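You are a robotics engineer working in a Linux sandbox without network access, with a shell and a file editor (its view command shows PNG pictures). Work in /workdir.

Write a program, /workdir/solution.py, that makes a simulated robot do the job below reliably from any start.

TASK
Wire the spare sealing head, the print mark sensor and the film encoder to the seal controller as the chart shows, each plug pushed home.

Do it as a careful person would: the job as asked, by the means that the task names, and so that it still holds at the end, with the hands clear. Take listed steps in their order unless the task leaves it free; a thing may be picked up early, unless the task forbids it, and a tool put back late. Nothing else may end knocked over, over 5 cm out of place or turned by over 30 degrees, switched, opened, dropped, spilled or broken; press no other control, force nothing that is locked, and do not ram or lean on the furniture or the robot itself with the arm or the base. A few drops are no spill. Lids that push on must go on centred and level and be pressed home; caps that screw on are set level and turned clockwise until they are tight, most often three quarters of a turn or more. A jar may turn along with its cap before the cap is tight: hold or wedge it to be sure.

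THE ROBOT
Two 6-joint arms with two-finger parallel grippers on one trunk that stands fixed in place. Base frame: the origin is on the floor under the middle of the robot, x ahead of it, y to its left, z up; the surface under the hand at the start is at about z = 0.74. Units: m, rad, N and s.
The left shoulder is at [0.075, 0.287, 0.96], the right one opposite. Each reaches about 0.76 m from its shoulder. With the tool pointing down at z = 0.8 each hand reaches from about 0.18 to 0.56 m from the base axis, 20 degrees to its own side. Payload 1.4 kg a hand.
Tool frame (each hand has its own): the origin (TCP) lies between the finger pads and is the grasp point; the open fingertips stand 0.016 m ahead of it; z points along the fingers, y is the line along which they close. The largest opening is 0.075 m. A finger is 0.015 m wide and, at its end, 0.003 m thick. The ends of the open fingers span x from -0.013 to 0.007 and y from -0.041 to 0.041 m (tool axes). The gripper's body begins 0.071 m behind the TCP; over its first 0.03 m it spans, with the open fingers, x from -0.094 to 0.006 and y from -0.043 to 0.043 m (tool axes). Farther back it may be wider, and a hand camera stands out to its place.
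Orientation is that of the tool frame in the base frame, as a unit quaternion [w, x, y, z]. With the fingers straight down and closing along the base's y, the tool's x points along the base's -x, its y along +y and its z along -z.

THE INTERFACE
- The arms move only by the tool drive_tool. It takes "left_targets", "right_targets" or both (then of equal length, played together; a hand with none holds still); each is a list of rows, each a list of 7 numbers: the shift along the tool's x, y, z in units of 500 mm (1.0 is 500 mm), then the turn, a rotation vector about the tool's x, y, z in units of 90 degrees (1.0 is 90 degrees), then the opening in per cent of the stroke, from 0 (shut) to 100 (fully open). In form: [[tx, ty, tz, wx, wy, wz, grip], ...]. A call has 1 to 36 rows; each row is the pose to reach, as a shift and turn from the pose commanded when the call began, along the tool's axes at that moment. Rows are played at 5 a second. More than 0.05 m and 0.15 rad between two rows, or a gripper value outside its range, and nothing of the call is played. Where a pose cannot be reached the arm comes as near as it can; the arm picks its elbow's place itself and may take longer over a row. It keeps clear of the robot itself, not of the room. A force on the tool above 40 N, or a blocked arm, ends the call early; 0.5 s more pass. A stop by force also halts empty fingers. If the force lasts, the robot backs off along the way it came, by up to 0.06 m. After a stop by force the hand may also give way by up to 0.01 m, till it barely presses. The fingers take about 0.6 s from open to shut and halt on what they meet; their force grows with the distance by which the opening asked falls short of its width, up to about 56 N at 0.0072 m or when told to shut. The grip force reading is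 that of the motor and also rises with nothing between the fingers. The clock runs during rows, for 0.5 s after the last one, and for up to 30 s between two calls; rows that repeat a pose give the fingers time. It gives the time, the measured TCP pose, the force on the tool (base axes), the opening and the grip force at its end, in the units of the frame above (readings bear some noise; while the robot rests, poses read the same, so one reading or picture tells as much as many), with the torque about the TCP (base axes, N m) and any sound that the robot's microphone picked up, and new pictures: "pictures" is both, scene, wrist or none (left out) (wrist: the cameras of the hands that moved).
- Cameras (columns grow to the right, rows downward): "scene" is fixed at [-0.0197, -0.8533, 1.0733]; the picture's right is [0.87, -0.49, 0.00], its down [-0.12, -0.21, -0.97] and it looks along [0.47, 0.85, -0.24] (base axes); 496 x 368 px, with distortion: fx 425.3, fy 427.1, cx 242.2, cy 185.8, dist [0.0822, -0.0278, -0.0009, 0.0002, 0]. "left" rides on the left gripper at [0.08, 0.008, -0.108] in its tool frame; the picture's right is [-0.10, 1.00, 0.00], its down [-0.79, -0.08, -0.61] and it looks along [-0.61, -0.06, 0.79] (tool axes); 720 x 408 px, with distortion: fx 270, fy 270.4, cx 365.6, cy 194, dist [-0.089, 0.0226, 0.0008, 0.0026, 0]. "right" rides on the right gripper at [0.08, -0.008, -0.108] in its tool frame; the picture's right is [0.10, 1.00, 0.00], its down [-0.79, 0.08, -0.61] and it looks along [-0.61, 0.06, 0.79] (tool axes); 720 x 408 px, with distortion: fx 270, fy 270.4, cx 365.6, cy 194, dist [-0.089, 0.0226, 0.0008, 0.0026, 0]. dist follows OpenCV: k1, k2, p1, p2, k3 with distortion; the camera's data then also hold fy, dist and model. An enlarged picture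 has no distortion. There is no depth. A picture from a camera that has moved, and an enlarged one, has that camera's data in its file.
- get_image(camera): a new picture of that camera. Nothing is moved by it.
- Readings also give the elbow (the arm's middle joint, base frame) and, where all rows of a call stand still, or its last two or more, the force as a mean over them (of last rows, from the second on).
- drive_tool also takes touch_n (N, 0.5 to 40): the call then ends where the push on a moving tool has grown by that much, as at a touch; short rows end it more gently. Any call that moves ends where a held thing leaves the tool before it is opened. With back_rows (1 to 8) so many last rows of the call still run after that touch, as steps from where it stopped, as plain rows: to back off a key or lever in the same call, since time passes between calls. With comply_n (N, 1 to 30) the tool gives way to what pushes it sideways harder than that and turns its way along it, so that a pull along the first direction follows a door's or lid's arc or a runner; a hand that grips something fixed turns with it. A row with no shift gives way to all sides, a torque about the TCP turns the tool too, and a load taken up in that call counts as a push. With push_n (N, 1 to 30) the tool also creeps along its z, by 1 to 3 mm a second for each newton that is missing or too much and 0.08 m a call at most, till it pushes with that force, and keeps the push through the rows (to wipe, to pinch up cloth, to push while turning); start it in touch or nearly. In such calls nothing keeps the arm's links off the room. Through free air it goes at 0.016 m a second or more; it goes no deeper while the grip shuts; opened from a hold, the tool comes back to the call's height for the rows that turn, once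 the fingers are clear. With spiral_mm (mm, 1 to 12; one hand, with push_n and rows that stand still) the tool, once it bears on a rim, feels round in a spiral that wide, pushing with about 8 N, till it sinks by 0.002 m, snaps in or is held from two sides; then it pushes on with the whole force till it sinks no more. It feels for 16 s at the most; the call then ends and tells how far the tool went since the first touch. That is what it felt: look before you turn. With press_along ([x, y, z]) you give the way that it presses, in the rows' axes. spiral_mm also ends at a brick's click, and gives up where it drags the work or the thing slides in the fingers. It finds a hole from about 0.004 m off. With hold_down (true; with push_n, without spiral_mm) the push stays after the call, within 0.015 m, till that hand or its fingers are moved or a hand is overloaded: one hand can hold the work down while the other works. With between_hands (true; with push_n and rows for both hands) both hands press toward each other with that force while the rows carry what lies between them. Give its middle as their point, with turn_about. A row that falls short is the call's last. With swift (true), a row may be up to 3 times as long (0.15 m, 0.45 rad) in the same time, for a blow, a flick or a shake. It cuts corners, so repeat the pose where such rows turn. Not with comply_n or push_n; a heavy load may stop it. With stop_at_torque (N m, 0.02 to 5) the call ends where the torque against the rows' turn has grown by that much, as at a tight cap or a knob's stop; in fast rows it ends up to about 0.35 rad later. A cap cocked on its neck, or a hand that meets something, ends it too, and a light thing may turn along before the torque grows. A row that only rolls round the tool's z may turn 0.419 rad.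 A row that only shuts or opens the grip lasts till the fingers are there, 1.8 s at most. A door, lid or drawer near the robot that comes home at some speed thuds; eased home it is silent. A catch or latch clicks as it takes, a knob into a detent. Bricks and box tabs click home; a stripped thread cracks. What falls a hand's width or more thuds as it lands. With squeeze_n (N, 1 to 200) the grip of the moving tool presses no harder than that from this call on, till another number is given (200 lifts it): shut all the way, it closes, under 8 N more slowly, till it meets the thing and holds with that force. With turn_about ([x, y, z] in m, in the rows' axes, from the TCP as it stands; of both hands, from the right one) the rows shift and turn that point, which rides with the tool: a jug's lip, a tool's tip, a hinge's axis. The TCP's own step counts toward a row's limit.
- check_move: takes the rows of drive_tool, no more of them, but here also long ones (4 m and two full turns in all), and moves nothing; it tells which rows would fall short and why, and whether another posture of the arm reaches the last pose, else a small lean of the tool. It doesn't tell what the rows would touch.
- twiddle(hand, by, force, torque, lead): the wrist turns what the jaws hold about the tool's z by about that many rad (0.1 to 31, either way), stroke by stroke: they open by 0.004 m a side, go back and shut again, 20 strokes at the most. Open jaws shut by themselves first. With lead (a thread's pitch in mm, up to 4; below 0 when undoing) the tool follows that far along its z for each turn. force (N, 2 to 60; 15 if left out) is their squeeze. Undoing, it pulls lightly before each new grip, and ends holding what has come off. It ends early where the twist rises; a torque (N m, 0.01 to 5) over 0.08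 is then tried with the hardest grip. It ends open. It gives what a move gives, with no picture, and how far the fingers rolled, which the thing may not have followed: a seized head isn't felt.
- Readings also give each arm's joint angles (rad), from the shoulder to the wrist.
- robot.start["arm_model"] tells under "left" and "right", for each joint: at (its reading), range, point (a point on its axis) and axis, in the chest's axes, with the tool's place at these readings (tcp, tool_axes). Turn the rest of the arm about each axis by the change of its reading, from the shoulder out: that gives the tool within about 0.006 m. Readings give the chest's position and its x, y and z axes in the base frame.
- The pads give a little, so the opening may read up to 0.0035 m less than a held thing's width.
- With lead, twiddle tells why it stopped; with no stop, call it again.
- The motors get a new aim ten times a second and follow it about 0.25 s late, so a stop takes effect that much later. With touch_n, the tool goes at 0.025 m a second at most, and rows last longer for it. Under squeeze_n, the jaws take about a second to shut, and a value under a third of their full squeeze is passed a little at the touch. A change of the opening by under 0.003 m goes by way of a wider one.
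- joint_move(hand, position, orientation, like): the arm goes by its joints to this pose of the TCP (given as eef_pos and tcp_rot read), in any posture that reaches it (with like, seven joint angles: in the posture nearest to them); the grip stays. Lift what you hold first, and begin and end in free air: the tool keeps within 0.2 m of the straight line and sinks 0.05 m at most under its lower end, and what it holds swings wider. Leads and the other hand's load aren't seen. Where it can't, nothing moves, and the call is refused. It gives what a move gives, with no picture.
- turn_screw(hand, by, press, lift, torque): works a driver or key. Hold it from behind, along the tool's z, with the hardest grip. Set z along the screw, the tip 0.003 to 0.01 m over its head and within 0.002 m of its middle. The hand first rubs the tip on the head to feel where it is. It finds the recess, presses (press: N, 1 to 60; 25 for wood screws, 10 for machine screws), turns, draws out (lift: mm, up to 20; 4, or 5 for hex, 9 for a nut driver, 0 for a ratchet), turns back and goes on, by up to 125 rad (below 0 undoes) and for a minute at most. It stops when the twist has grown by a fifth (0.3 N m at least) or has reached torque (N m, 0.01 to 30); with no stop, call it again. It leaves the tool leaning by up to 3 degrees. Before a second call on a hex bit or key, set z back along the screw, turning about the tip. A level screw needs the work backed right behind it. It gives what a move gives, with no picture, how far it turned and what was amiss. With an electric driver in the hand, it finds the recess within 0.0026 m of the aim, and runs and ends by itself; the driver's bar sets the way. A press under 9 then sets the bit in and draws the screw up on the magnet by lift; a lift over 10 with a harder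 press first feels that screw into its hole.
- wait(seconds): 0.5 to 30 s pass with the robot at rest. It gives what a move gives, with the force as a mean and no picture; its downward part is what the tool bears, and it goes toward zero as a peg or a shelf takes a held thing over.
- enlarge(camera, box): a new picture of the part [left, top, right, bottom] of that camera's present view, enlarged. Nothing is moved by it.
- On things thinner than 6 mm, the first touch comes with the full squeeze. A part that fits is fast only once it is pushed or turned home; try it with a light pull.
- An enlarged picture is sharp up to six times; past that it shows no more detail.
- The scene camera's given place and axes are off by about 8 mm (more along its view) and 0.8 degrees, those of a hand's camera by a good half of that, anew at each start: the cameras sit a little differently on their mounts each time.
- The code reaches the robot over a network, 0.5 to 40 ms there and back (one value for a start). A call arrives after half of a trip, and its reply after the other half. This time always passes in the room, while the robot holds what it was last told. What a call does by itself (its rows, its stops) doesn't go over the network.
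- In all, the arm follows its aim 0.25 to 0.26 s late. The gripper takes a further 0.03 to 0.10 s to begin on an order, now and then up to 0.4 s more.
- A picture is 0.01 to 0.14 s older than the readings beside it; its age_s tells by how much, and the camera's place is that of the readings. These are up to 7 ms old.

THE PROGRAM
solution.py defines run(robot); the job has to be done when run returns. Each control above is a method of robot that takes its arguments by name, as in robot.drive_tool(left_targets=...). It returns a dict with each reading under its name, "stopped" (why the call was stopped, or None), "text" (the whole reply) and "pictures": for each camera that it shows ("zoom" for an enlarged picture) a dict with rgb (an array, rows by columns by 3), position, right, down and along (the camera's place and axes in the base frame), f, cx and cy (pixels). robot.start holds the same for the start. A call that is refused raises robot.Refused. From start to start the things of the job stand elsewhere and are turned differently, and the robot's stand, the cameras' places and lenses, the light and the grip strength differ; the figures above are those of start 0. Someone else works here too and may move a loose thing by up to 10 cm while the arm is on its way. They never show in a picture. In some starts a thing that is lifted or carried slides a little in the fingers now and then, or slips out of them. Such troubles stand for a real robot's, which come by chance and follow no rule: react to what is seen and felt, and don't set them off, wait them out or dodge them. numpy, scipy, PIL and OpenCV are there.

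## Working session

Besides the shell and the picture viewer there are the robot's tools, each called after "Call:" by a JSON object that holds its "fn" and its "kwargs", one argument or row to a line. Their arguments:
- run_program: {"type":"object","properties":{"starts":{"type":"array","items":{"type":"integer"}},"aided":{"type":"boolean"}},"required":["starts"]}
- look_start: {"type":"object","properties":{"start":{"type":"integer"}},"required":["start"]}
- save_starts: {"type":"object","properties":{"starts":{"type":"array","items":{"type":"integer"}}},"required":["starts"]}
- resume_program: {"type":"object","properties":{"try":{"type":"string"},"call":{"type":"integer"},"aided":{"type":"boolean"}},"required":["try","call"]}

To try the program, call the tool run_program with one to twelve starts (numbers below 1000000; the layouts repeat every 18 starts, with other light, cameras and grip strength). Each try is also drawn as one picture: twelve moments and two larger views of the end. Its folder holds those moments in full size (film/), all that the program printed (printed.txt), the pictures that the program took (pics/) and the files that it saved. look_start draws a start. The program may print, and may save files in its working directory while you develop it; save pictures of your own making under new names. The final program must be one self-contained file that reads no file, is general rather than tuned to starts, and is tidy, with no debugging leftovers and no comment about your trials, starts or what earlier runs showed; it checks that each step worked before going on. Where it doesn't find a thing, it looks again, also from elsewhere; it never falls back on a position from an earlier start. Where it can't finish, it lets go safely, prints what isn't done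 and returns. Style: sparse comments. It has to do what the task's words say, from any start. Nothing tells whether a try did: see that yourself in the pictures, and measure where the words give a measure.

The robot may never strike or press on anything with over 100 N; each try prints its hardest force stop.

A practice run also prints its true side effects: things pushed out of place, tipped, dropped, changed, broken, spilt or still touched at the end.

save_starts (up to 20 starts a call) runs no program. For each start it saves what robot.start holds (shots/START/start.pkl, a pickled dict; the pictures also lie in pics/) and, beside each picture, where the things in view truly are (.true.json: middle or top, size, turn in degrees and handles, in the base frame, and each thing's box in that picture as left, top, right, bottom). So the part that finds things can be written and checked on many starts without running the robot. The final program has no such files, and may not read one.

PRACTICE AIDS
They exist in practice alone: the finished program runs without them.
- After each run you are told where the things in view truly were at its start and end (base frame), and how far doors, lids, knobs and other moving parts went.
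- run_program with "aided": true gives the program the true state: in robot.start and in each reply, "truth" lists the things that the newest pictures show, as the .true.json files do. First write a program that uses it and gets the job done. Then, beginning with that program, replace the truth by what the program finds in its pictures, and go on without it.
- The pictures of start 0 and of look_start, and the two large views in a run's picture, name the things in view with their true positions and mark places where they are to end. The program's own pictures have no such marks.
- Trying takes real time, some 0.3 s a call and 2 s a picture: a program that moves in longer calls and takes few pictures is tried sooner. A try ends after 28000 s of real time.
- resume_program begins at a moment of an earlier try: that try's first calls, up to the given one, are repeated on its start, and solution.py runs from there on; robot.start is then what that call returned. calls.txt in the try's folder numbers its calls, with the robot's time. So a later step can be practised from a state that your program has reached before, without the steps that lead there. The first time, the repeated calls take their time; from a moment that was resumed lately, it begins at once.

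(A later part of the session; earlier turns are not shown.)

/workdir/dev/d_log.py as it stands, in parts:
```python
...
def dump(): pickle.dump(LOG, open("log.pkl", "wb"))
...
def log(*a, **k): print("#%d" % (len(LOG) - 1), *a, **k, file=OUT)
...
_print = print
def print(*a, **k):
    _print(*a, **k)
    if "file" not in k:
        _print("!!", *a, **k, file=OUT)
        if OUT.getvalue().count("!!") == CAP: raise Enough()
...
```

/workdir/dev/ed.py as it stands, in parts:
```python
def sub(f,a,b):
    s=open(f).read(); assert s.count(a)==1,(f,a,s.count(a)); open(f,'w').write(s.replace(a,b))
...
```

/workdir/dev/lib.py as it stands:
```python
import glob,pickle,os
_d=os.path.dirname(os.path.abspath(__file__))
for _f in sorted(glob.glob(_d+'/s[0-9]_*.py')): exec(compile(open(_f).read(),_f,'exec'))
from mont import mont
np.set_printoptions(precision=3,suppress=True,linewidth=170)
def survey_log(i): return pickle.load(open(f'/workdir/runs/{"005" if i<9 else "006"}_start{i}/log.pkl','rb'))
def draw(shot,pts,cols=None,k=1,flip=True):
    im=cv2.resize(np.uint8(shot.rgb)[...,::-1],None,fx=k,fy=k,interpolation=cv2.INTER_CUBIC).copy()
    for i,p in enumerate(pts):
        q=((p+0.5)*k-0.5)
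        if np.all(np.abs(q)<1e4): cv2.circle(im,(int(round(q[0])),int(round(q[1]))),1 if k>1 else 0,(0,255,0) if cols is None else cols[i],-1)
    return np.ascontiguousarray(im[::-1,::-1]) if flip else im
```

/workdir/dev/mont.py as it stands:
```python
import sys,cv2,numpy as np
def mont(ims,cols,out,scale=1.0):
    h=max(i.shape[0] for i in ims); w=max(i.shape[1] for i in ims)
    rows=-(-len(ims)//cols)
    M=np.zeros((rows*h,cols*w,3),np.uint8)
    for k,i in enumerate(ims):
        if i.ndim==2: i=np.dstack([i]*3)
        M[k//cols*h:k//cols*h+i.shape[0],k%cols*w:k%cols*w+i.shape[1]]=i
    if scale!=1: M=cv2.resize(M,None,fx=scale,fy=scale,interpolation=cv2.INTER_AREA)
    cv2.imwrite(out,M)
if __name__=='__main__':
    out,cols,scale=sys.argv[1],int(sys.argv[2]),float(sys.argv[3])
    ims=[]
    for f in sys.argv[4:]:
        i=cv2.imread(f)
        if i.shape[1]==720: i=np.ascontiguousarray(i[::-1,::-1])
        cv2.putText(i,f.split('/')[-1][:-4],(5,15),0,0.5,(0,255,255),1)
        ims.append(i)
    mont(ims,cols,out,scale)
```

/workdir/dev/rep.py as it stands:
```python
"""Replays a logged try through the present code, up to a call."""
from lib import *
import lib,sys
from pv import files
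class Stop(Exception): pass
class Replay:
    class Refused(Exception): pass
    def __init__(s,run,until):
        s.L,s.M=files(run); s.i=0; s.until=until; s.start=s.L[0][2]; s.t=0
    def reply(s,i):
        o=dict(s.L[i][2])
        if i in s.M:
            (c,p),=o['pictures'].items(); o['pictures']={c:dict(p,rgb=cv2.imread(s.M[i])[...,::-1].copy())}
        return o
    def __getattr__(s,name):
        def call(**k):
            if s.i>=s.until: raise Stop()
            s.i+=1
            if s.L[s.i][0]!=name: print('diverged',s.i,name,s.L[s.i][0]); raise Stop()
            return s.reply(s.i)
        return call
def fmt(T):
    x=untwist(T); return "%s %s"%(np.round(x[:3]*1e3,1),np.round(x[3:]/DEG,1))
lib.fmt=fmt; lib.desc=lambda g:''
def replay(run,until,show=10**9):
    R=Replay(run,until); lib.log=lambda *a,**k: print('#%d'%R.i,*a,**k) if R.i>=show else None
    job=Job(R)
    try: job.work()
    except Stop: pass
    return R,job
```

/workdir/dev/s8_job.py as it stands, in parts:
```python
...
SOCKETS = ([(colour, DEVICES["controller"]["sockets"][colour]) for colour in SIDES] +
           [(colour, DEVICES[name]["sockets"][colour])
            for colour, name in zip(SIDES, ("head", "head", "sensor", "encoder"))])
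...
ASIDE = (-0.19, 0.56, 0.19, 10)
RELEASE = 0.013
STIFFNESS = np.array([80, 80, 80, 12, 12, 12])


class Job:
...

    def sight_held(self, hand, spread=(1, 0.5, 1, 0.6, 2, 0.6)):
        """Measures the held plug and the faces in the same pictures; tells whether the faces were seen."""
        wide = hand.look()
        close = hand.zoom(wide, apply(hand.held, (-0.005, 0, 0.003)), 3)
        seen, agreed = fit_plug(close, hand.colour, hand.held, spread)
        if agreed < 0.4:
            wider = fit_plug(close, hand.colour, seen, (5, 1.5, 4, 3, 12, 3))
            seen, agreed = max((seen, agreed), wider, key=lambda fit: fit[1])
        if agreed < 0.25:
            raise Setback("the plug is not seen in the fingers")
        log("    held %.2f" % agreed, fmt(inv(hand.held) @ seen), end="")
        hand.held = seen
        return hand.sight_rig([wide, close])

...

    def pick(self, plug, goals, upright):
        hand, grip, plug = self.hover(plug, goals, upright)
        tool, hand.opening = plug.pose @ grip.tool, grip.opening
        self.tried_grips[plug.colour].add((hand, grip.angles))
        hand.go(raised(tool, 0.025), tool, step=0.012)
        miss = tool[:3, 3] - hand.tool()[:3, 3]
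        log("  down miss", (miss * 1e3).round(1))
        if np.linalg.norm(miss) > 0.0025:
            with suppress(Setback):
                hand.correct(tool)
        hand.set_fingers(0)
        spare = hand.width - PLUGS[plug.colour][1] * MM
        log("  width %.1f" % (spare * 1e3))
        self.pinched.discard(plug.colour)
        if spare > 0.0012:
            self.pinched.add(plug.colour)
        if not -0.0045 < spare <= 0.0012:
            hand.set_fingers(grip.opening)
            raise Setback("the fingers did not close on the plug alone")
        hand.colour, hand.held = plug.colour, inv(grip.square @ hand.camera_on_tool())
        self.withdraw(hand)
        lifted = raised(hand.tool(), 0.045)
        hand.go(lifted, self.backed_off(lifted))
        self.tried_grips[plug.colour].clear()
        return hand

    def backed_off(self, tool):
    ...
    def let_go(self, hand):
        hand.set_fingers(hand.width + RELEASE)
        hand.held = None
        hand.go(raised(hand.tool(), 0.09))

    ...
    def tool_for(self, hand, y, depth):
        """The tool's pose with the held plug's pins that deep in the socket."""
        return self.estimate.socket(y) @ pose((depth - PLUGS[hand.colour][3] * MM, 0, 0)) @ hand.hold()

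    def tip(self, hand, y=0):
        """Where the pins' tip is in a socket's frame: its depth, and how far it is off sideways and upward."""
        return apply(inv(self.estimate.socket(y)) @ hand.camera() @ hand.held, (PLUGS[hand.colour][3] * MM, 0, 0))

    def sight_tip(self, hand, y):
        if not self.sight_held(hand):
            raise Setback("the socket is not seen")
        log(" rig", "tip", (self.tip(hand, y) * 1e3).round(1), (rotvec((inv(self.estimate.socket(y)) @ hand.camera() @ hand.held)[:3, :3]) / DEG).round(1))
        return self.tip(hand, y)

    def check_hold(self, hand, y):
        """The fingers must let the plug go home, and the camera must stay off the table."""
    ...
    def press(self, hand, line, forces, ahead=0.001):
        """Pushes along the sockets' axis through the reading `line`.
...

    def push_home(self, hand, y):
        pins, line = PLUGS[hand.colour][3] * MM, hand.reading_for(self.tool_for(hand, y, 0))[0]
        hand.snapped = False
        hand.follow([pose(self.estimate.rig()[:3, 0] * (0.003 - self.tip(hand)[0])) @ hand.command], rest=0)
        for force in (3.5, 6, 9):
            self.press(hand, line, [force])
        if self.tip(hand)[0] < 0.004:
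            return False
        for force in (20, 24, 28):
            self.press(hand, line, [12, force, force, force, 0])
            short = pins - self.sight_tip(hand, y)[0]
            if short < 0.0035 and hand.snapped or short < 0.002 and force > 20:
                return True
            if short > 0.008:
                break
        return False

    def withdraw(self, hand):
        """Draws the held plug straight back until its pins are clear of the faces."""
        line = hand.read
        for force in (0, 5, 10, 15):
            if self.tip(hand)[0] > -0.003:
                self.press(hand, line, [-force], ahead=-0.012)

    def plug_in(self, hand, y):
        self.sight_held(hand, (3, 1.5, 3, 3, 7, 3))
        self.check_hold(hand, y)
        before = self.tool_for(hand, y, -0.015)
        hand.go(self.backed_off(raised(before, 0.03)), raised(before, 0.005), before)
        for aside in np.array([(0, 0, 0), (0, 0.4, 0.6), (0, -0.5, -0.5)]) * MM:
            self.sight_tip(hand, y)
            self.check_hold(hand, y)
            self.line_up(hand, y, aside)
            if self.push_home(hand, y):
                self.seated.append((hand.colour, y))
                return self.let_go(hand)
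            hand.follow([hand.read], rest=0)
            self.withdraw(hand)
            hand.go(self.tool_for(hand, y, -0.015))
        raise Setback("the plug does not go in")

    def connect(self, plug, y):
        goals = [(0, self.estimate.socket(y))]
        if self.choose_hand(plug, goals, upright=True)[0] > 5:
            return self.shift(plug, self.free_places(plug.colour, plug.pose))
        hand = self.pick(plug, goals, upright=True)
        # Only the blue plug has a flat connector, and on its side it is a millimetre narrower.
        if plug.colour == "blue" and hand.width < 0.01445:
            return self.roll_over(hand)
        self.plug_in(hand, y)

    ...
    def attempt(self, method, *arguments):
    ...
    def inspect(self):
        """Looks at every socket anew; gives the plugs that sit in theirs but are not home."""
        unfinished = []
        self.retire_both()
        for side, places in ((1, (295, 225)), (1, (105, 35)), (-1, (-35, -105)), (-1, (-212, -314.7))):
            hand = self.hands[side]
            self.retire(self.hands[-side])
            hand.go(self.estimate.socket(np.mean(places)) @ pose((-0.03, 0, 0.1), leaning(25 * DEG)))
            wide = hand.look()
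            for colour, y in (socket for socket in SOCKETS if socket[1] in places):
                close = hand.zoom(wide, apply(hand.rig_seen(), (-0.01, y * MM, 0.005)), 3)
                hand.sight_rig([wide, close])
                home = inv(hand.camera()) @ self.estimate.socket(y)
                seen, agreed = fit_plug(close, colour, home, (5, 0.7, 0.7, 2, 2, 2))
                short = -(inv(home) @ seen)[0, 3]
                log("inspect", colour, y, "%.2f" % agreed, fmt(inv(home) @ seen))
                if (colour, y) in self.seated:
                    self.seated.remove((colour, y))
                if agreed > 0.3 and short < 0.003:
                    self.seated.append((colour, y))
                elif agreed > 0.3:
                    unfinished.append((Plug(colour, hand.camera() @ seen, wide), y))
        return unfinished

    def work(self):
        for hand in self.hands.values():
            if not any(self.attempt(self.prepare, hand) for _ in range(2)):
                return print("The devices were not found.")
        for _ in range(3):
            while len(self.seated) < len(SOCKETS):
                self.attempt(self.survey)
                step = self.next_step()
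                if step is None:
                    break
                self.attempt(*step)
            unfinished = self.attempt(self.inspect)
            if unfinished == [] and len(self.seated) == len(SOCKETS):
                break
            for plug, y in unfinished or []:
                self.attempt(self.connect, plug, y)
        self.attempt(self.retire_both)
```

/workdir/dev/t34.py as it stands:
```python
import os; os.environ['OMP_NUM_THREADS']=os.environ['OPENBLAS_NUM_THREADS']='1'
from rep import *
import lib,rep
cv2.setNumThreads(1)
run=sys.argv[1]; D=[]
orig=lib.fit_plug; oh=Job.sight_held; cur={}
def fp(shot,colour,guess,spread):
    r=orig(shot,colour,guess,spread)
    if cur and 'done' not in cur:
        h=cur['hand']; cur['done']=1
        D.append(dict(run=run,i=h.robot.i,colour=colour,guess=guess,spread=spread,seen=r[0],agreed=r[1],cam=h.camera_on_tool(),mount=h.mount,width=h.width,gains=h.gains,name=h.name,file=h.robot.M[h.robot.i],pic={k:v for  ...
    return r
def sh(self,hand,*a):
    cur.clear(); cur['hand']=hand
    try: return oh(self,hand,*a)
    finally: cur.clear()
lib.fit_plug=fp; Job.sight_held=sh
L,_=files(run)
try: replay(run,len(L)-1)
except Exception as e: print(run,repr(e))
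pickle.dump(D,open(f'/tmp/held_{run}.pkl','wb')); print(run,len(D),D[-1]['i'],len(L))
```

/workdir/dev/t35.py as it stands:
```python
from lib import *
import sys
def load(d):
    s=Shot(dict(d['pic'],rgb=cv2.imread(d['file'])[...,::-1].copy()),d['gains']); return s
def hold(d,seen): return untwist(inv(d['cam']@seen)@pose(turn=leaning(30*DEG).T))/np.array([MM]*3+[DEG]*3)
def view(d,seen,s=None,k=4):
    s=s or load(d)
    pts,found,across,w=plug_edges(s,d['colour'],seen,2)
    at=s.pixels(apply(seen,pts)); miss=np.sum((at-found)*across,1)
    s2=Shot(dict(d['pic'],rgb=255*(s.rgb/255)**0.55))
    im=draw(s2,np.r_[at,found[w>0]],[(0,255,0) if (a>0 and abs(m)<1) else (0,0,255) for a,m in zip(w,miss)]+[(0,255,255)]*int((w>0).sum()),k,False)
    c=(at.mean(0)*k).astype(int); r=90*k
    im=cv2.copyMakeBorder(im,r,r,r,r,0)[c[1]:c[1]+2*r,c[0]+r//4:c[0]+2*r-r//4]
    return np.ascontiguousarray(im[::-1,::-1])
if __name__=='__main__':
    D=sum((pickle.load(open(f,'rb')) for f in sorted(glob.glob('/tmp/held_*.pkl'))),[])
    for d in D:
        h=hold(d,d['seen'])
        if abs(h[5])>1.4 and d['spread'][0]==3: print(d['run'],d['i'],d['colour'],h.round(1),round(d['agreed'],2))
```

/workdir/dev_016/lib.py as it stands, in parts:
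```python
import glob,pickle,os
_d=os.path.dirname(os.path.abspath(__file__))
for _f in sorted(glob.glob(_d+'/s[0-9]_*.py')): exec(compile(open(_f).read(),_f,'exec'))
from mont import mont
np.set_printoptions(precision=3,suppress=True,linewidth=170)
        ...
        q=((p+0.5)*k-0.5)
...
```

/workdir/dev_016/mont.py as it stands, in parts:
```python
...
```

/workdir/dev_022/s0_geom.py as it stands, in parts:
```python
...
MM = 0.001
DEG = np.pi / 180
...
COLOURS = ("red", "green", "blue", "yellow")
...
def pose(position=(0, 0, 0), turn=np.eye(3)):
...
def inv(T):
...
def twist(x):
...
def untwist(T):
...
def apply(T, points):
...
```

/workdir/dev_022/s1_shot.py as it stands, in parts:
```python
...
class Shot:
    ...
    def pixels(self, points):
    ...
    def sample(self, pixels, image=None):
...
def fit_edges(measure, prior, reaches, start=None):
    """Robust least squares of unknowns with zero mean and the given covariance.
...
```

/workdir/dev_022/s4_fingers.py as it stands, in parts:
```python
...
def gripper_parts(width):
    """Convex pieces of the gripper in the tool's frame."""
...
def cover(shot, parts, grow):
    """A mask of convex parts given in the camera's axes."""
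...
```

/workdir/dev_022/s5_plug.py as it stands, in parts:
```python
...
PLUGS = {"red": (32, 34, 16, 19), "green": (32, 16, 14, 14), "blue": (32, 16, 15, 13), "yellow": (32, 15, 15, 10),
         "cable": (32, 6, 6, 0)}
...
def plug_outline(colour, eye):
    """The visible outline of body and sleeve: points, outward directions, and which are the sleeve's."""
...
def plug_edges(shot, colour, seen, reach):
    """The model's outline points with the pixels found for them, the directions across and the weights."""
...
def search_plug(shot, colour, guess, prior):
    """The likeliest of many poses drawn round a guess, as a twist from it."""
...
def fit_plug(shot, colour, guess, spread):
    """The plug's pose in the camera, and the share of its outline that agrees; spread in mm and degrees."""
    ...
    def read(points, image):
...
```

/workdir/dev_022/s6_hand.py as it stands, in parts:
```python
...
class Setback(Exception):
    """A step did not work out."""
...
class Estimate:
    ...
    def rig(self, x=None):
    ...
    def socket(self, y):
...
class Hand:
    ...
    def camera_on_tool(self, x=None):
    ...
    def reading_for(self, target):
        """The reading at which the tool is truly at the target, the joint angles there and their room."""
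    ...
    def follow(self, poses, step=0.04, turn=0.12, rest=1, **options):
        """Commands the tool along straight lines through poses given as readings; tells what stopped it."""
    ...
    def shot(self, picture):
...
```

View /workdir/my/m.png

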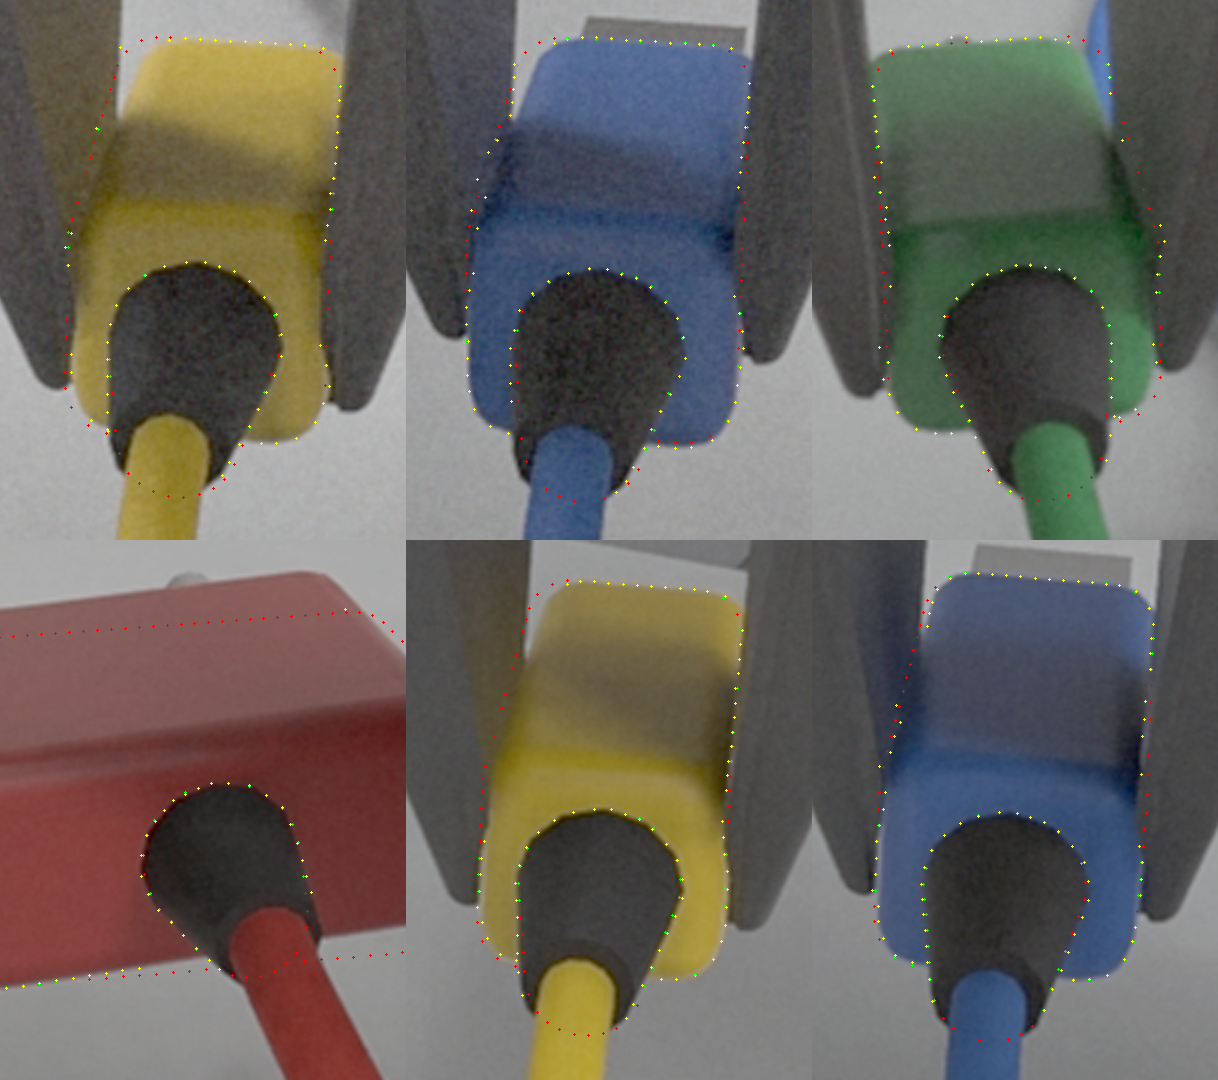

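```bash
cd /workdir/dev; cat /tmp/t34.out; cat > t37.py <<'E'
import os; os.environ['OMP_NUM_THREADS']=os.environ['OPENBLAS_NUM_THREADS']='1'
from t35 import *
import lib,re
def tips(run):
    t=open(f'/workdir/runs/{run}/trace.txt').read()
    return {int(m.group(1)):np.array(m.groups()[1:],float) for m in re.finditer(r'#(\d+)  rig tip \[\s*([-\d.]+)\s+([-\d.]+)\s+([-\d.]+)\s*\]',t)}
def chains():
    for f in sorted(glob.glob('/tmp/held_*.pkl')):
        D=pickle.load(open(f,'rb'))
        if not D: continue
        T=tips(D[0]['run']); C=[]
        for d in D:
            d['tip']=T.get(d['i'])
            if d['spread'][0]==3: C.append([])
            C[-1].append(d)
        yield from C
def fit2(shot,colour,guess,spread,mask):
    def clear(seen):
        pts=plug_outline(colour,inv(seen)[:3,3])[0]
        return shot.sample(shot.pixels(apply(seen,pts)),mask)==0
    def measure(x, reach):
        points, found, across, weights = plug_edges(shot, colour, guess @ twist(x), reach)
        return lambda x: np.sum((shot.pixels(apply(guess @ twist(x), points)) - found) * across, 1), weights*clear(guess@twist(x))
    prior = np.diag(np.multiply(spread, [MM] * 3 + [DEG] * 3) ** 2)
    x, _, misses = fit_edges(measure, prior, (5, 3, 2, 2), search_plug(shot, colour, guess, prior))
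    return guess @ twist(x), np.mean(np.abs(misses) < 1)
def variant(name,d,s,guess,first):
    mask=cover(s,[apply(inv(d['mount']),p) for p in gripper_parts(d['width'])],2)
    if 'm' not in name: mask=mask*0
    sp=(1,0.5,1,0.6,2,0.6)
    if first: sp=(3,0.4,3,2,7,0.7) if 't' in name else (3,1.5,3,3,7,3)
    return fit2(s,d['colour'],guess,sp,mask)
if __name__=='__main__':
    names=sys.argv[1:]; R=[]
    for C in chains():
        ins=[k for k,d in enumerate(C) if d['tip'] is not None and d['tip'][0]>6.5]
        if not ins: continue
        end=C[ins[-1]]; tipp=(PLUGS[end['colour']][3]*MM,0,0)
        use=[C[0],C[1],C[ins[0]-1]]
        row=[end['run'],end['i'],end['colour']]
        old=C[ins[0]-1]['seen']
        out={'old':(end['tip'][1]+1e3*apply(inv(end['seen'])@old,tipp)[1],hold(end,old)[5],C[ins[0]-1]['agreed'])}
        shots=[load(d) for d in use]
        for n in names:
            g=C[0]['guess']
            for k,(d,s) in enumerate(zip(use,shots)): g,a=variant(n,d,s,g,k==0)
            out[n]=(end['tip'][1]+1e3*apply(inv(end['seen'])@g,tipp)[1],hold(end,g)[5],a)
        R.append((row,out))
    pickle.dump(R,open('/tmp/t37.pkl','wb'))
    for c in COLOURS:
        for n in ['old']+names:
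            E=np.array([o[n] for r,o in R if r[2]==c])
            print(c,n,len(E),'err',np.percentile(E[:,0],[0,10,50,90,100]).round(1),'rms %.2f'%np.sqrt(np.mean(E[:,0]**2)),'yaw',np.percentile(E[:,1],[0,10,50,90,100]).round(1),'agree',np.percentile(E[:,2],[0,10,50]).round(2))
E
time timeout 560 python t37.py t m tm; cat /tmp/t34.out
```

```text
red old 14 err [-1.3 -0.1  0.1  0.6  0.7] rms 0.46 yaw [-1.7 -0.3  0.1  0.5  0.7] agree [0.59 0.61 0.71]
red t 14 err [-2.  -0.1  0.1  0.6  0.7] rms 0.64 yaw [-0.4 -0.3  0.2  0.5  0.6] agree [0.39 0.6  0.71]
red m 14 err [-0.1 -0.1  0.1  0.6  0.8] rms 0.39 yaw [-2.8 -0.4  0.1  0.5  0.7] agree [0.51 0.54 0.58]
red tm 14 err [-2.2 -0.1  0.1  0.5  0.8] rms 0.70 yaw [-0.4 -0.2  0.2  0.4  0.7] agree [0.23 0.54 0.59]
green old 16 err [-1.4 -0.1  0.1  0.4  0.5] rms 0.44 yaw [-0.7 -0.5  0.1  0.9  2.5] agree [0.5  0.56 0.61]
green t 16 err [-0.1 -0.   0.2  0.4  0.5] rms 0.26 yaw [-0.5 -0.4  0.1  0.6  0.8] agree [0.5  0.55 0.63]
green m 16 err [-0.2 -0.1  0.4  0.6  0.7] rms 0.40 yaw [-0.8 -0.6 -0.   0.6  1. ] agree [0.42 0.43 0.48]
green tm 16 err [-0.1  0.1  0.3  0.5  0.7] rms 0.36 yaw [-0.7 -0.6 -0.   0.6  0.6] agree [0.39 0.43 0.48]
blue old 14 err [-0.3 -0.2  0.1  0.6  1.7] rms 0.56 yaw [-2.4 -1.2 -0.4  0.2  1. ] agree [0.5  0.53 0.61]
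blue t 14 err [-0.3 -0.2  0.   0.3  0.6] rms 0.23 yaw [-0.9 -0.6 -0.1  0.2  0.8] agree [0.53 0.55 0.62]
blue m 14 err [-0.6 -0.4 -0.1  0.2  0.3] rms 0.29 yaw [-0.9 -0.6  0.1  0.3  1. ] agree [0.41 0.45 0.48]
blue tm 14 err [-0.5 -0.4 -0.1  0.   0.2] rms 0.23 yaw [-0.4 -0.3  0.1  0.2  0.8] agree [0.4  0.43 0.49]
yellow old 14 err [-0.3 -0.2  0.   0.5  1.5] rms 0.47 yaw [-2.5 -0.8  0.1  0.7  1. ] agree [0.45 0.57 0.62]
yellow t 14 err [-0.4 -0.2  0.   0.2  0.3] rms 0.19 yaw [-0.7 -0.4  0.1  0.7  0.9] agree [0.55 0.56 0.63]
yellow m 14 err [-0.5 -0.3 -0.1  0.1  0.1] rms 0.20 yaw [-0.5 -0.4  0.2  0.7  1. ] agree [0.43 0.45 0.48]
yellow tm 14 err [-0.5 -0.2 -0.   0.1  0.1] rms 0.16 yaw [-0.5 -0.4  0.2  0.7  0.8] agree [0.42 0.45 0.47]
022_start153 38 305 327
real	2m0.163s
user	1m18.659s
sys	0m0.667s
```

```bash
for i in $(seq 57); do pgrep -f t34.py >/dev/null || break; sleep 10; done; cat /tmp/t34.out
```

```text
022_start153 38 305 327
Setback: the plug does not go in.
022_start1207 55 426 448
022_start169 35 299 321
Setback: the plug does not go in.
Setback: the plug does not go in.
Setback: the plug does not go in.
Setback: the plug sits badly in the fingers.
022_start156 71 568 590
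022_start184 44 355 377
022_start2307 36 304 326
022_start3412 36 308 330
022_start4511 40 313 335
022_start6710 36 305 327
Setback: the plug does not go in.
022_start5611 56 428 450
```

```bash
cd /workdir/dev; cat s7_grip.py
```

```text
# ---------------------------------------------------------------- choosing a grip

Plug = namedtuple("Plug", "colour pose shot")
# tool: the tool's pose in the frame of the lying plug; square: the same once the fingers have squared the plug.
Grip = namedtuple("Grip", "cost angles tool square opening high upright")
NO_GRIP = 12.0


def middle(plug):
    return apply(plug.pose, (-PLUGS[plug.colour][0] / 2 * MM, 0, 0))


@lru_cache
def grips(colour):
    """The ways to take a lying plug, the plainest first; upright ones are fit for plugging in."""
    _, width, height, _ = np.array(PLUGS[colour]) * MM
    tips = np.vstack([on_finger([(x, t, 0) for x in (-6, 6) for t in (0, 3.1)], side, width) for side in (-1, 1)])

    def placed(R, gap):
        corners = tips @ R.T
        return pose((-0.02 - corners[:, 0].mean(), -corners[:, 1].mean(), gap - height / 2 - corners[:, 2].min()), R)

    found = []
    for flip, tilt, lean, yaw, high, spare in product((0, 180), (30, 10), (0, -9, 9, -18, 18, -27, 27),
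                                                      (0, -12, 12, -24, 24), (False, True), (16, 10)):
        step = abs(width * np.sin(lean * DEG))
        if step + 0.005 * high > 0.0085:
            continue
        gap = 0.0016 + 0.005 * high
        tool = placed(rot((0, 0, (flip + yaw) * DEG)) @ rot((lean * DEG, 0, 0)) @ leaning(tilt * DEG), gap)
        square = placed(rot((0, 0, flip * DEG)) @ leaning(tilt * DEG), gap + step / 2)
        opening = width / np.cos(yaw * DEG) + 0.013 * abs(np.tan(yaw * DEG)) + spare * MM
        cost = ((step / 0.0045) ** 2 + (step / 0.006) ** 6 + (yaw / 20) ** 2 + 0.9 * high +
                (16 - spare + 30 - tilt) / 30 + flip / 300)
        found.append(Grip(cost, (flip + yaw, lean, tilt), tool, square, opening, high, flip == 0 and tilt == 30))
    return sorted(found, key=lambda grip: grip.cost)


@lru_cache
def gripper_points(opening):
    """Points all over the gripper and its camera, in the tool's frame."""
    parts = gripper_parts(opening) + [box_corners((0.05, -0.032, -0.135), (0.105, 0.032, -0.088))]
    points = [(s * part[:, None] + (1 - s) * part[None]).reshape(-1, 3) for part in parts for s in (0.17, 0.33, 0.5)]
    return np.unique(np.vstack(points).round(4), axis=0)


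def clearance(points, boxes):
    """The least distance of points from boxes, negative inside."""
    beyond = np.maximum(boxes[:, :1] - points, points - boxes[:, 1:])
    return (np.linalg.norm(np.maximum(beyond, 0), axis=2) + np.minimum(beyond.max(2), 0)).min()


def shortfall(value, enough, unit_step):
    return max(0.0, (enough - value) / unit_step) ** 2


def crowding(shot, mask, points):
    """The share of places on the table at which the mask shows a lead."""
    points = np.c_[points[:, :2], np.full(len(points), points[:, 2].min())]
    at = shot.pixels(apply(inv(shot.camera), points))
    return np.mean(shot.sample(at, mask) * shot.inside(at))


def is_covered(plug):
    """Whether another lead lies across the plug or its sleeve."""
    low, high = plug_box(plug.colour)
    top = list(product(np.linspace(low[0] - 0.008, -0.002, 14), np.linspace(low[1], high[1], 7)[1:-1], [high[2]]))
    return crowding(plug.shot, leads_in(plug.shot, set(COLOURS) - {plug.colour}), apply(plug.pose, top)) > 0.08


def cable_pieces(plug):
    """Stretches of the cable behind a lying plug, the nearest first, each to be taken like a plug."""
    shot, points = plug.shot, []
    shade, bearings = tint(shot.image, plug.colour), heading(plug.pose) + np.arange(100, 260, 0.5) * DEG
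    for distance in np.arange(0.045, 0.18, 0.012):
        ring = np.r_[middle(plug)[:2], TABLE + 0.003] + distance * np.c_[np.cos(bearings), np.sin(bearings), 0 * bearings]
        at = shot.pixels(apply(inv(shot.camera), ring))
        found = np.convolve(shot.sample(at, shade) * shot.open_at(at), np.ones(5) / 5, "same")
        if found.max() > 0.2:
            points.append(ring[found.argmax()])
    return [Plug("cable", flat(*b, np.arctan2(a[1] - c[1], a[0] - c[0])) @ pose((0.02, 0, 0)), shot)
            for a, b, c in zip(points, points[1:], points[2:]) if np.linalg.norm(a - c) < 0.04]


def reach_cost(hand, tool):
    return shortfall(hand.reading_for(tool)[2], 12 * DEG, 4 * DEG)


def best_goal(hand, tool_on_plug, goals, bound=np.inf):
    """The cheapest of (cost, pose of the plug) when the arm's reach is counted."""
    best = bound, None
    for cost, goal in sorted(goals, key=lambda goal: goal[0]):
        if cost >= best[0]:
            break
        best = min(best, (cost + reach_cost(hand, goal @ tool_on_plug), goal), key=lambda goal: goal[0])
    return best


def best_grip(hand, plug, others, boxes, goals, allowed):
    """The cheapest allowed grip that is clear of things, within reach, and can bring the plug to a goal."""
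    to_rig, shot = inv(hand.estimate.rig()), plug.shot
    low, high = plug_box(plug.colour)
    own = cover(shot, [apply(inv(shot.camera) @ plug.pose, box_corners(low - 1.5 * MM, high + 1.5 * MM))], 1)
    mask = np.maximum(leads_in(shot) * (1 - own), leads_in(shot, set(COLOURS) - {plug.colour}) * (plug.colour in COLOURS))
    near = [other for other in others if 0.01 < np.linalg.norm(middle(other) - middle(plug)) < 0.09]
    best, onward = (NO_GRIP, None), {}
    for grip in filter(allowed, grips(plug.colour)):
        if grip.cost >= best[0]:
            break
        tool = plug.pose @ grip.tool
        points = apply(tool, gripper_points(round(grip.opening, 3)))
        cost = grip.cost + shortfall(clearance(apply(to_rig, points), boxes), 0.008, 0.003)
        for other in near:
            cost += shortfall(clearance(apply(inv(other.pose), points), np.array([plug_box(other.colour)])), 0.003, 0.003)
        for side in (-1, 1):
            swept = [(x, side * y, 0.016) for y in np.linspace(high[1] + 0.002, grip.opening / 2 + 0.004, 6)
                     for x in np.linspace(-0.008, 0.009, 6)]
            if apply(grip.tool, swept[:6])[:, 2].min() < low[2] + 0.0045:
                cost += min(15 * crowding(shot, mask, apply(tool, swept)), 4)
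        if cost < best[0]:
            key = grip.square[:3, :3].round(2).tobytes()
            if key not in onward:
                onward[key] = best_goal(hand, grip.square, goals, best[0])[0]
            cost += onward[key]
        if cost < best[0]:
            best = min(best, (cost + reach_cost(hand, tool), grip), key=lambda choice: choice[0])
    return best


# ---------------------------------------------------------------- which lead lies on which

def plan_view(shots, rig):
    """Each colour's tint on the table, by mm from the faces and from y = -650 mm, out of the nearest picture."""
    back, y = np.meshgrid(np.arange(260), np.arange(-650, 651), indexing="ij")
    floor = apply(rig, np.stack([-back, y, 0 * y + 4 - SOCKET_Z], -1) * MM)
    views, details = [], []
    for shot in shots:
        seen = apply(inv(shot.camera), floor)
        at = shot.pixels(seen)
        views.append(shot.sample(at, shot.rgb))
        details.append(shot.open_at(at) * shot.f[0] / np.linalg.norm(seen, axis=2))
    image = np.choose(np.argmax(details, 0)[..., None], views)
    return {colour: np.clip(tint(image, colour) / 0.4, 0, 1) for colour in COLOURS}


def course(shade, ends):
    """For each column of a plan view the row of a cable that runs between two ends in the rig's frame, or -1."""
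    (first, row), (last, last_row) = sorted((int(np.clip(y / MM + 650, 0, 1300)), -x / MM) for x, y, _ in ends)
    cost, steps, rows = 0.5 * np.abs(np.arange(len(shade)) - row), {}, np.full(shade.shape[1], -1)
    for column in range(first, last):
        options = [np.roll(cost, step) + 0.06 * step ** 2 for step in range(-2, 3)]
        steps[column] = np.argmin(options, 0) - 2
        cost = np.min(options, 0) - shade[:, column]
    row = np.argmin(cost + 0.5 * np.abs(np.arange(len(shade)) - last_row))
    for column in reversed(steps):
        rows[column], row = row, (row - steps[column][row]) % len(shade)
    return rows


def lies_over(shades, rig, upper, lower):
    """Whether one lead hides a part of another's cable; each is given by its two plugs."""
    top, bottom = (course(shades[ends[0].colour], [apply(inv(rig) @ plug.pose, (-back, 0, 0)) for plug in ends])
                   for ends, back in ((upper, 0), (lower, 0.046)))
    shared = np.flatnonzero((top >= 0) & (bottom >= 0) & (np.abs(top - bottom) < 15))
    return np.any((shades[upper[0].colour] - shades[lower[0].colour])[bottom[shared], shared] > 0.45)
```

```bash
cd /workdir/dev; pgrep -f t34.py; cat /tmp/t34.out | tail -3; time timeout 500 python t37.py t tm
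```

```text
022_start5611 56 428 450
022_start7810 37 301 323
022_start8909 32 282 304
red old 38 err [-1.3 -0.1  0.2  0.6  0.7] rms 0.42 yaw [-1.7 -0.3  0.1  0.6  2.4] agree [0.59 0.65 0.7 ]
red t 38 err [-2.  -0.1  0.1  0.7  1.4] rms 0.55 yaw [-0.4 -0.3  0.1  0.5  1.1] agree [0.39 0.65 0.7 ]
red tm 38 err [-2.2 -0.1  0.3  0.8  1.7] rms 0.63 yaw [-0.5 -0.3 -0.1  0.6  0.8] agree [0.23 0.55 0.58]
green old 40 err [-2.  -0.7  0.2  0.4  0.5] rms 0.57 yaw [-0.9 -0.5  0.   1.1  3.2] agree [0.48 0.55 0.62]
green t 40 err [-0.3 -0.   0.3  0.4  0.8] rms 0.31 yaw [-0.9 -0.5 -0.2  0.6  0.9] agree [0.49 0.56 0.63]
green tm 40 err [-0.1  0.2  0.4  0.5  0.9] rms 0.40 yaw [-0.9 -0.7 -0.3  0.4  0.6] agree [0.39 0.43 0.48]
blue old 39 err [-0.4 -0.2  0.1  1.   1.7] rms 0.62 yaw [-2.4 -1.9 -0.4  0.2  1. ] agree [0.5  0.53 0.6 ]
blue t 39 err [-0.4 -0.3 -0.   0.2  0.6] rms 0.22 yaw [-1.  -0.7 -0.1  0.4  0.8] agree [0.51 0.54 0.61]
blue tm 39 err [-0.6 -0.4 -0.1  0.1  0.3] rms 0.26 yaw [-0.9 -0.5  0.   0.5  0.8] agree [0.4  0.43 0.49]
yellow old 38 err [-0.3 -0.2  0.1  0.8  1.8] rms 0.55 yaw [-2.7 -1.7 -0.2  0.5  1. ] agree [0.44 0.52 0.62]
yellow t 38 err [-0.4 -0.2 -0.   0.3  0.3] rms 0.18 yaw [-1.4 -0.7  0.   0.6  0.9] agree [0.54 0.56 0.62]
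yellow tm 38 err [-0.5 -0.3 -0.1  0.   0.1] rms 0.16 yaw [-1.  -0.5  0.1  0.5  0.8] agree [0.42 0.45 0.49]
real	2m8.716s
user	2m7.897s
sys	0m0.568s
```

```bash
cd /workdir/dev; cat > t38.py <<'E'
from t37 import *
R=[]
for C in chains():
    d=C[0]; s=load(d)
    ins=[k for k,e in enumerate(C) if e['tip'] is not None and e['tip'][0]>6.5]
    tipp=(PLUGS[d['colour']][3]*MM,0,0)
    t,at=fit_plug(s,d['colour'],d['guess'],(3,0.4,3,2,7,0.7))
    w,aw=fit_plug(s,d['colour'],t,(5,1.5,4,3,12,3))
    e=C[ins[-1]] if ins else None
    err=lambda g: round(e['tip'][1]+1e3*apply(inv(e['seen'])@g,tipp)[1],1) if e else None
    if abs(apply(inv(t)@w,tipp)[1])>0.5e-3 or at<0.5: print(d['run'],d['i'],d['colour'],'tight %.2f'%at,err(t),hold(d,t).round(1),'wide %.2f'%aw,err(w),hold(d,w).round(1))
E
time timeout 550 python t38.py
```

```text
021_start20 202 yellow tight 0.60 -0.4 [-28.6   0.1   9.6   0.4  -0.7   0.1] wide 0.47 1.6 [-28.1  -0.    9.3  -0.3  -0.8  -2.5]
021_start26 41 green tight 0.57 0.5 [-29.6  -0.1  10.8  -0.3  -0.5   0.1] wide 0.46 -1.3 [-29.2   0.1  10.6   0.3  -0.6   2.2]
021_start33 95 red tight 0.33 -1.6 [-35.7   0.5   7.1  -1.9  -7.8  -0.8] wide 0.45 -0.4 [-42.1   0.4   9.5   2.7  -3.8  -2.8]
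021_start33 393 blue tight 0.48 0.0 [-28.3   0.   10.3  -0.2   0.3  -0.7] wide 0.56 0.5 [-28.4   0.2  10.4  -0.7   0.4  -1.4]
021_start42 148 green tight 0.55 None [-28.2  -0.1  17.   -0.9  -1.7  -0.1] wide 0.79 None [-32.1   2.1  18.9  -8.9  -1.6  -0.5]
021_start42 277 yellow tight 0.66 -0.1 [-28.9   0.   12.6   0.    0.1  -0.1] wide 0.56 0.6 [-29.2   0.   12.8  -0.4   0.2  -1. ]
021_start42 365 blue tight 0.59 -0.1 [-27.9   0.1  11.5  -0.3   1.9  -0.4] wide 0.60 0.8 [-27.7   0.1  11.4  -0.7   1.8  -1.6]
021_start58 277 blue tight 0.59 0.6 [-27.8  -0.1   9.9  -0.8  -0.4   0.2] wide 0.59 0.1 [-28.1   0.1  10.   -1.3  -0.4   0.9]
022_start1207 66 green tight 0.50 None [-26.8   0.4  13.   -2.    3.6  -0.3] wide 0.64 None [-26.7   0.5  13.   -2.7   3.6  -1. ]
022_start156 340 yellow tight 0.56 -0.1 [-28.7  -0.1  10.7   0.6   0.2   0.2] wide 0.53 1.3 [-28.   -0.4  10.3   1.6  -0.   -1.7]
022_start156 442 blue tight 0.57 None [-28.4   0.1  12.2  -0.6  -1.3   0.1] wide 0.55 None [-28.5   0.   12.3  -0.8  -1.2  -2.2]
022_start156 510 blue tight 0.56 0.1 [-27.9   0.    9.6  -0.2  -0.9   0.1] wide 0.54 1.6 [-27.9  -0.    9.7  -0.4  -0.9  -2. ]
022_start156 555 blue tight 0.58 -0.1 [-26.7   0.1   9.4   0.3  -0.3  -0.8] wide 0.62 0.9 [-26.2   0.    9.2   0.6  -0.4  -2.2]
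022_start169 184 blue tight 0.63 -0.3 [-26.9   0.2  10.8  -0.3  -0.4  -0.4] wide 0.63 0.4 [-26.6   0.2  10.7  -0.5  -0.4  -1.3]
022_start169 286 blue tight 0.53 0.0 [-28.    0.1   9.9   0.6  -0.1  -0.8] wide 0.62 0.5 [-27.6   0.2   9.7   0.4  -0.2  -1.5]
022_start2307 282 blue tight 0.59 0.1 [-26.5   0.4  12.6  -1.8   0.3  -0.5] wide 0.71 0.7 [-26.    0.6  12.4  -3.    0.1  -1.1]
022_start3412 103 green tight 0.64 0.3 [-27.   -0.   10.9  -0.3  -0.9  -0.1] wide 0.59 -0.8 [-27.8   0.2  11.3  -0.3  -0.7   1.2]
022_start4511 28 green tight 0.60 0.5 [-30.   -0.2  12.    0.1  -0.7   0.4] wide 0.57 -0.6 [-30.3  -0.2  12.2   0.6  -0.6   1.7]
022_start4511 199 yellow tight 0.58 -0.1 [-28.7   0.1  11.7  -0.2  -0.3   0.2] wide 0.50 0.4 [-27.9   0.   11.3   0.3  -0.4  -0.7]
022_start5611 231 blue tight 0.64 -0.5 [-28.8   0.1   9.5  -0.1  -0.5   0.4] wide 0.44 1.1 [-30.4   0.3  10.3  -2.7  -1.2  -1.5]
022_start5611 307 blue tight 0.52 None [-29.7   0.2  10.5  -0.8  -0.4  -0.3] wide 0.51 None [-29.8   0.2  10.5  -0.7  -0.4  -2.5]
022_start5611 387 blue tight 0.52 0.0 [-28.1  -0.1   9.6   0.6  -1.2   0.1] wide 0.50 1.6 [-28.   -0.1   9.6  -0.6  -1.2  -1.9]
022_start6710 69 red tight 0.69 1.7 [-31.8  -0.   10.4  -0.9   0.4   0.7] wide 0.80 0.3 [-31.   -0.2   9.8  -0.1  -0.1   2.3]
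022_start6710 126 green tight 0.58 0.0 [-27.9   0.1  10.9  -0.2   0.4   0.1] wide 0.54 -1.4 [-28.1   0.1  11.    0.7   0.5   1.8]
022_start6710 209 yellow tight 0.58 -0.1 [-27.9   0.1  10.    0.9  -0.2  -0.7] wide 0.53 0.7 [-27.8   0.1  10.    0.6  -0.1  -1.8]
022_start6710 235 blue tight 0.68 -0.0 [-27.1  -0.1  11.1   1.7   0.   -0.4] wide 0.66 0.5 [-27.1  -0.2  11.    2.2   0.1  -1.1]
022_start7810 181 yellow tight 0.58 -0.3 [-28.9   0.   12.    0.7  -0.3  -0.1] wide 0.48 1.6 [-28.3  -0.   11.7   0.1  -0.4  -2.6]
022_start7810 262 yellow tight 0.51 -0.1 [-30.6   0.   10.3   0.5   0.4   0.3] wide 0.41 1.9 [-30.   -0.1  10.1  -0.3   0.3  -2.3]
real	0m42.960s
user	0m42.623s
sys	0m0.324s
```

```bash
cd /workdir/dev; cat > t39.py <<'E'
from t37 import *
R=[]
for C in chains():
    ins=[k for k,e in enumerate(C) if e['tip'] is not None and e['tip'][0]>6.5]
    if not ins: continue
    e=C[ins[-1]]; tipp=(PLUGS[e['colour']][3]*MM,0,0)
    err=lambda g: e['tip'][1]+1e3*apply(inv(e['seen'])@g,tipp)[1]
    g=C[0]['guess']; flips=[]
    for k,d in enumerate(C[:ins[0]+1]):
        s=load(d)
        g,a=fit_plug(s,d['colour'],g,(3,0.4,3,2,7,0.7) if k==0 else (1,0.5,1,0.6,2,0.6))
        w,aw=fit_plug(s,d['colour'],g,(5,1.5,4,3,12,3))
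        if aw>1.15*a: flips.append((k,round(a,2),round(aw,2),(untwist(inv(g)@w)/np.array([MM]*3+[DEG]*3)).round(1))); g=w
        if k==ins[0]-1: E=err(g)
    R.append((e['colour'],E))
    if flips or abs(E)>0.7: print(e['run'],e['i'],e['colour'],ins[0],'err %.1f'%E,flips)
for c in COLOURS:
    E=np.array([r[1] for r in R if r[0]==c]); print(c,len(E),np.percentile(E,[0,10,50,90,100]).round(1),'rms %.2f'%np.sqrt(np.mean(E**2)))
E
time timeout 570 python t39.py
```

```text
021_start108 49 red 4 err 0.7 []
021_start20 84 green 3 err 0.4 [(0, np.float64(0.61), np.float64(0.72), array([-0. ,  0.2, -0. , -0.2,  0. ,  0.5]))]
021_start20 113 red 3 err 0.7 []
021_start26 113 green 3 err 0.3 [(3, np.float64(0.54), np.float64(0.64), array([-0.3, -0.2,  0.2,  0.1,  0. , -0.4]))]
021_start33 180 red 14 err -1.3 [(0, np.float64(0.33), np.float64(0.45), array([ 7. ,  0.8,  0.5, -4.8, -3.9,  1.8])), (1, np.float64(0.5), np.float64(0.62), array([-1.3, -0.2,  0.5,  0.6,  0. , -0.5]))]
021_start33 420 blue 5 err -0.0 [(0, np.float64(0.48), np.float64(0.56), array([ 0.2,  0.3, -0.1,  0.5, -0. ,  0.7]))]
021_start42 411 blue 8 err -0.2 [(5, np.float64(0.6), np.float64(0.7), array([ 1.8,  0. , -0.7, -0.2, -0.4, -0.1]))]
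021_start58 237 blue 3 err -0.3 [(3, np.float64(0.55), np.float64(0.65), array([-0.6,  0.3,  0.2,  0. ,  0.2,  0.5]))]
022_start1207 192 green 3 err 0.8 []
022_start153 101 red 4 err 0.7 []
022_start156 530 blue 3 err 0.0 [(3, np.float64(0.08), np.float64(0.62), array([-12.9,   0.6,  -9.9,   0.4,   3.5,   1.6]))]
022_start169 299 blue 3 err 0.5 [(0, np.float64(0.53), np.float64(0.62), array([-0.4,  0.3,  0.1,  0.2,  0.1,  0.7]))]
022_start2307 304 blue 4 err 0.1 [(0, np.float64(0.59), np.float64(0.71), array([-0.5,  0.4,  0.1,  1.2,  0.2,  0.7])), (1, np.float64(0.53), np.float64(0.65), array([-1.4, -0.3,  0.5, -2.8,  0.3, -0.5]))]
022_start4511 43 green 3 err -0.3 [(2, np.float64(0.5), np.float64(0.59), array([ 2. , -0.4, -0.7, -0.4, -0.4, -0.6]))]
022_start6710 111 red 7 err 0.2 [(0, np.float64(0.69), np.float64(0.8), array([-0.9, -0.9,  0.3, -0.8,  0.5, -1.6]))]
red 38 [-1.3 -0.1  0.2  0.7  0.7] rms 0.43
green 40 [-0.3 -0.   0.3  0.4  0.8] rms 0.32
blue 39 [-0.4 -0.3 -0.   0.2  0.6] rms 0.24
yellow 38 [-0.4 -0.2 -0.   0.3  0.3] rms 0.18
real	3m16.166s
user	3m14.904s
sys	0m1.104s
```

```bash
cd /workdir/dev; cat ed.py; cat d_test.py; cat > /tmp/e.py <<'E'
import sys; sys.path.insert(0,'/workdir/dev')
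from ed import *
f='s8_job.py'
sub(f,'''RELEASE = 0.013
''','''RELEASE = 0.013
# How far a held plug may be from where it is expected, in mm and degrees; the flat pads centre and square it.
JUST_TAKEN, STEADY, SLIPPED = (3, 0.4, 3, 2, 7, 0.7), (1, 0.5, 1, 0.6, 2, 0.6), (5, 1.5, 4, 3, 12, 3)
''')
sub(f,'spread=(1, 0.5, 1, 0.6, 2, 0.6)):','spread=STEADY):')
sub(f,'''        if agreed < 0.4:
            wider = fit_plug(close, hand.colour, seen, (5, 1.5, 4, 3, 12, 3))
            seen, agreed = max((seen, agreed), wider, key=lambda fit: fit[1])
''','''        slipped = fit_plug(close, hand.colour, seen, SLIPPED)
        if slipped[1] > 1.15 * agreed:
            seen, agreed = slipped
''')
sub(f,'self.sight_held(hand, (3, 1.5, 3, 3, 7, 3))','self.sight_held(hand, JUST_TAKEN)')
sub(f,'''    def pick(self, plug, goals, upright):
        hand, grip, plug =''','''    def grasp(self, plug, goals, upright):
        hand, grip, plug =''')
sub(f,'''inv(grip.square @ hand.camera_on_tool())
        self.withdraw(hand)
''','''inv(grip.square @ hand.camera_on_tool())
        return hand

    def pick(self, plug, goals, upright):
        hand = self.grasp(plug, goals, upright)
        self.withdraw(hand)
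''')
a=open(f).read(); i=a.index('    def push_home(self'); j=a.index('    def withdraw(self')
a=a[:i]+'''    def enter(self, hand, line):
        """Feels gently whether the pins find their holes."""
        hand.follow([pose(self.estimate.rig()[:3, 0] * (0.003 - self.tip(hand)[0])) @ hand.command], rest=0)
        for force in (3.5, 6, 9):
            self.press(hand, line, [force])
        return self.tip(hand)[0] > 0.004

    def push_home(self, hand, y, line):
        """Presses harder and harder, and lets go once the plug is seen to be home; tells whether it did."""
        for force in (20, 24, 28):
            self.press(hand, line, [12, force, force, force])
            self.press(hand, line, [0], ahead=0)
            short = PLUGS[hand.colour][3] * MM - self.sight_tip(hand, y)[0]
            if short < 0.0035 and hand.snapped or short < 0.002 and force > 20:
                self.seated.append((hand.colour, y))
                self.let_go(hand)
                return True
            if short > 0.008:
                break
            self.check_hold(hand, y)
        return False

    def line_into(self, hand, y):
        return hand.reading_for(self.tool_for(hand, y, 0))[0]

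'''+a[j:]
open(f,'w').write(a)
sub(f,'''            if self.push_home(hand, y):
                self.seated.append((hand.colour, y))
                return self.let_go(hand)
''','''            line, hand.snapped = self.line_into(hand, y), False
            if self.enter(hand, line) and self.push_home(hand, y, line):
                return
''')
sub(f,'''    def connect(self, plug, y):''','''    def press_on(self, plug, y):
        """Takes hold of a plug that stands a little out of its socket and presses it home."""
        hand = self.grasp(plug, [(0, self.estimate.socket(y))], upright=True)
        hand.snapped = False
        self.sight_held(hand, JUST_TAKEN)
        self.check_hold(hand, y)
        if not self.push_home(hand, y, self.line_into(hand, y)):
            raise Setback("the plug does not go home")

    def connect(self, plug, y):''')
sub(f,'agreed > 0.3 and short < 0.003','agreed > 0.3 and short < 0.001')
sub(f,'self.attempt(self.connect, plug, y)','self.attempt(self.press_on, plug, y)')
E
python /tmp/e.py && ./final.sh; grep -n "tried_grips" s8_job.py
```

```text
def sub(f,a,b):
    s=open(f).read(); assert s.count(a)==1,(f,a,s.count(a)); open(f,'w').write(s.replace(a,b))
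def between(f,a,b,new):
    s=open(f).read(); i=s.index(a); j=s.index(b,i) if b else len(s); open(f,'w').write(s[:i]+new+s[j:])
_insp = Job.inspect
FORCED = []
def _inspect(self):
    out = _insp(self)
    if not FORCED and len(self.seated) == 8:
        k = int(abs(self.robot.start["left_eef_pos"][0]) * 1e4) % 8
        colour, y = SOCKETS[k]; FORCED.append(k); log("STEP forced", colour, y)
        self.seated.remove((colour, y))
        return [(Plug(colour, self.estimate.socket(y), self.overviews[self.hands[SIDES[colour]]]), y)]
    return out
Job.inspect = _inspect
1518 ../solution.py
undefined []
long lines []
24:        self.tried_grips = defaultdict(set)
140:                    (hand, grip.angles) not in self.tried_grips[plug.colour])
164:            self.tried_grips[plug.colour].add((hand, grip.angles))
166:            self.tried_grips[plug.colour].remove((hand, grip.angles))
183:        self.tried_grips[plug.colour].add((hand, grip.angles))
207:        self.tried_grips[plug.colour].clear()
```

```bash
cd /workdir/dev; python - <<'E'
from ed import *
sub('s8_job.py','''        self.check_hold(hand, y)
        if not self.push_home(hand, y, self.line_into''','''        self.check_hold(hand, y)
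        self.tried_grips[plug.colour].clear()
        if not self.push_home(hand, y, self.line_into''')
E
cat > d_test.py <<'E'
_push = Job.push_home
FORCED = []
def _push_home(self, hand, y, line):
    k = int(abs(self.robot.start["left_eef_pos"][0]) * 1e4) % 8
    if not FORCED and SOCKETS[k][1] == y:
        FORCED.append(k); log("FORCED proud", y); _print("forced", SOCKETS[k])
        self.press(hand, line, [0], ahead=0); self.sight_tip(hand, y)
        self.seated.append((hand.colour, y)); self.let_go(hand)
        return True
    return _push(self, hand, y, line)
Job.push_home = _push_home
E
./build.sh d_log.py d_test.py
```

```text
1585 ../solution.py
```

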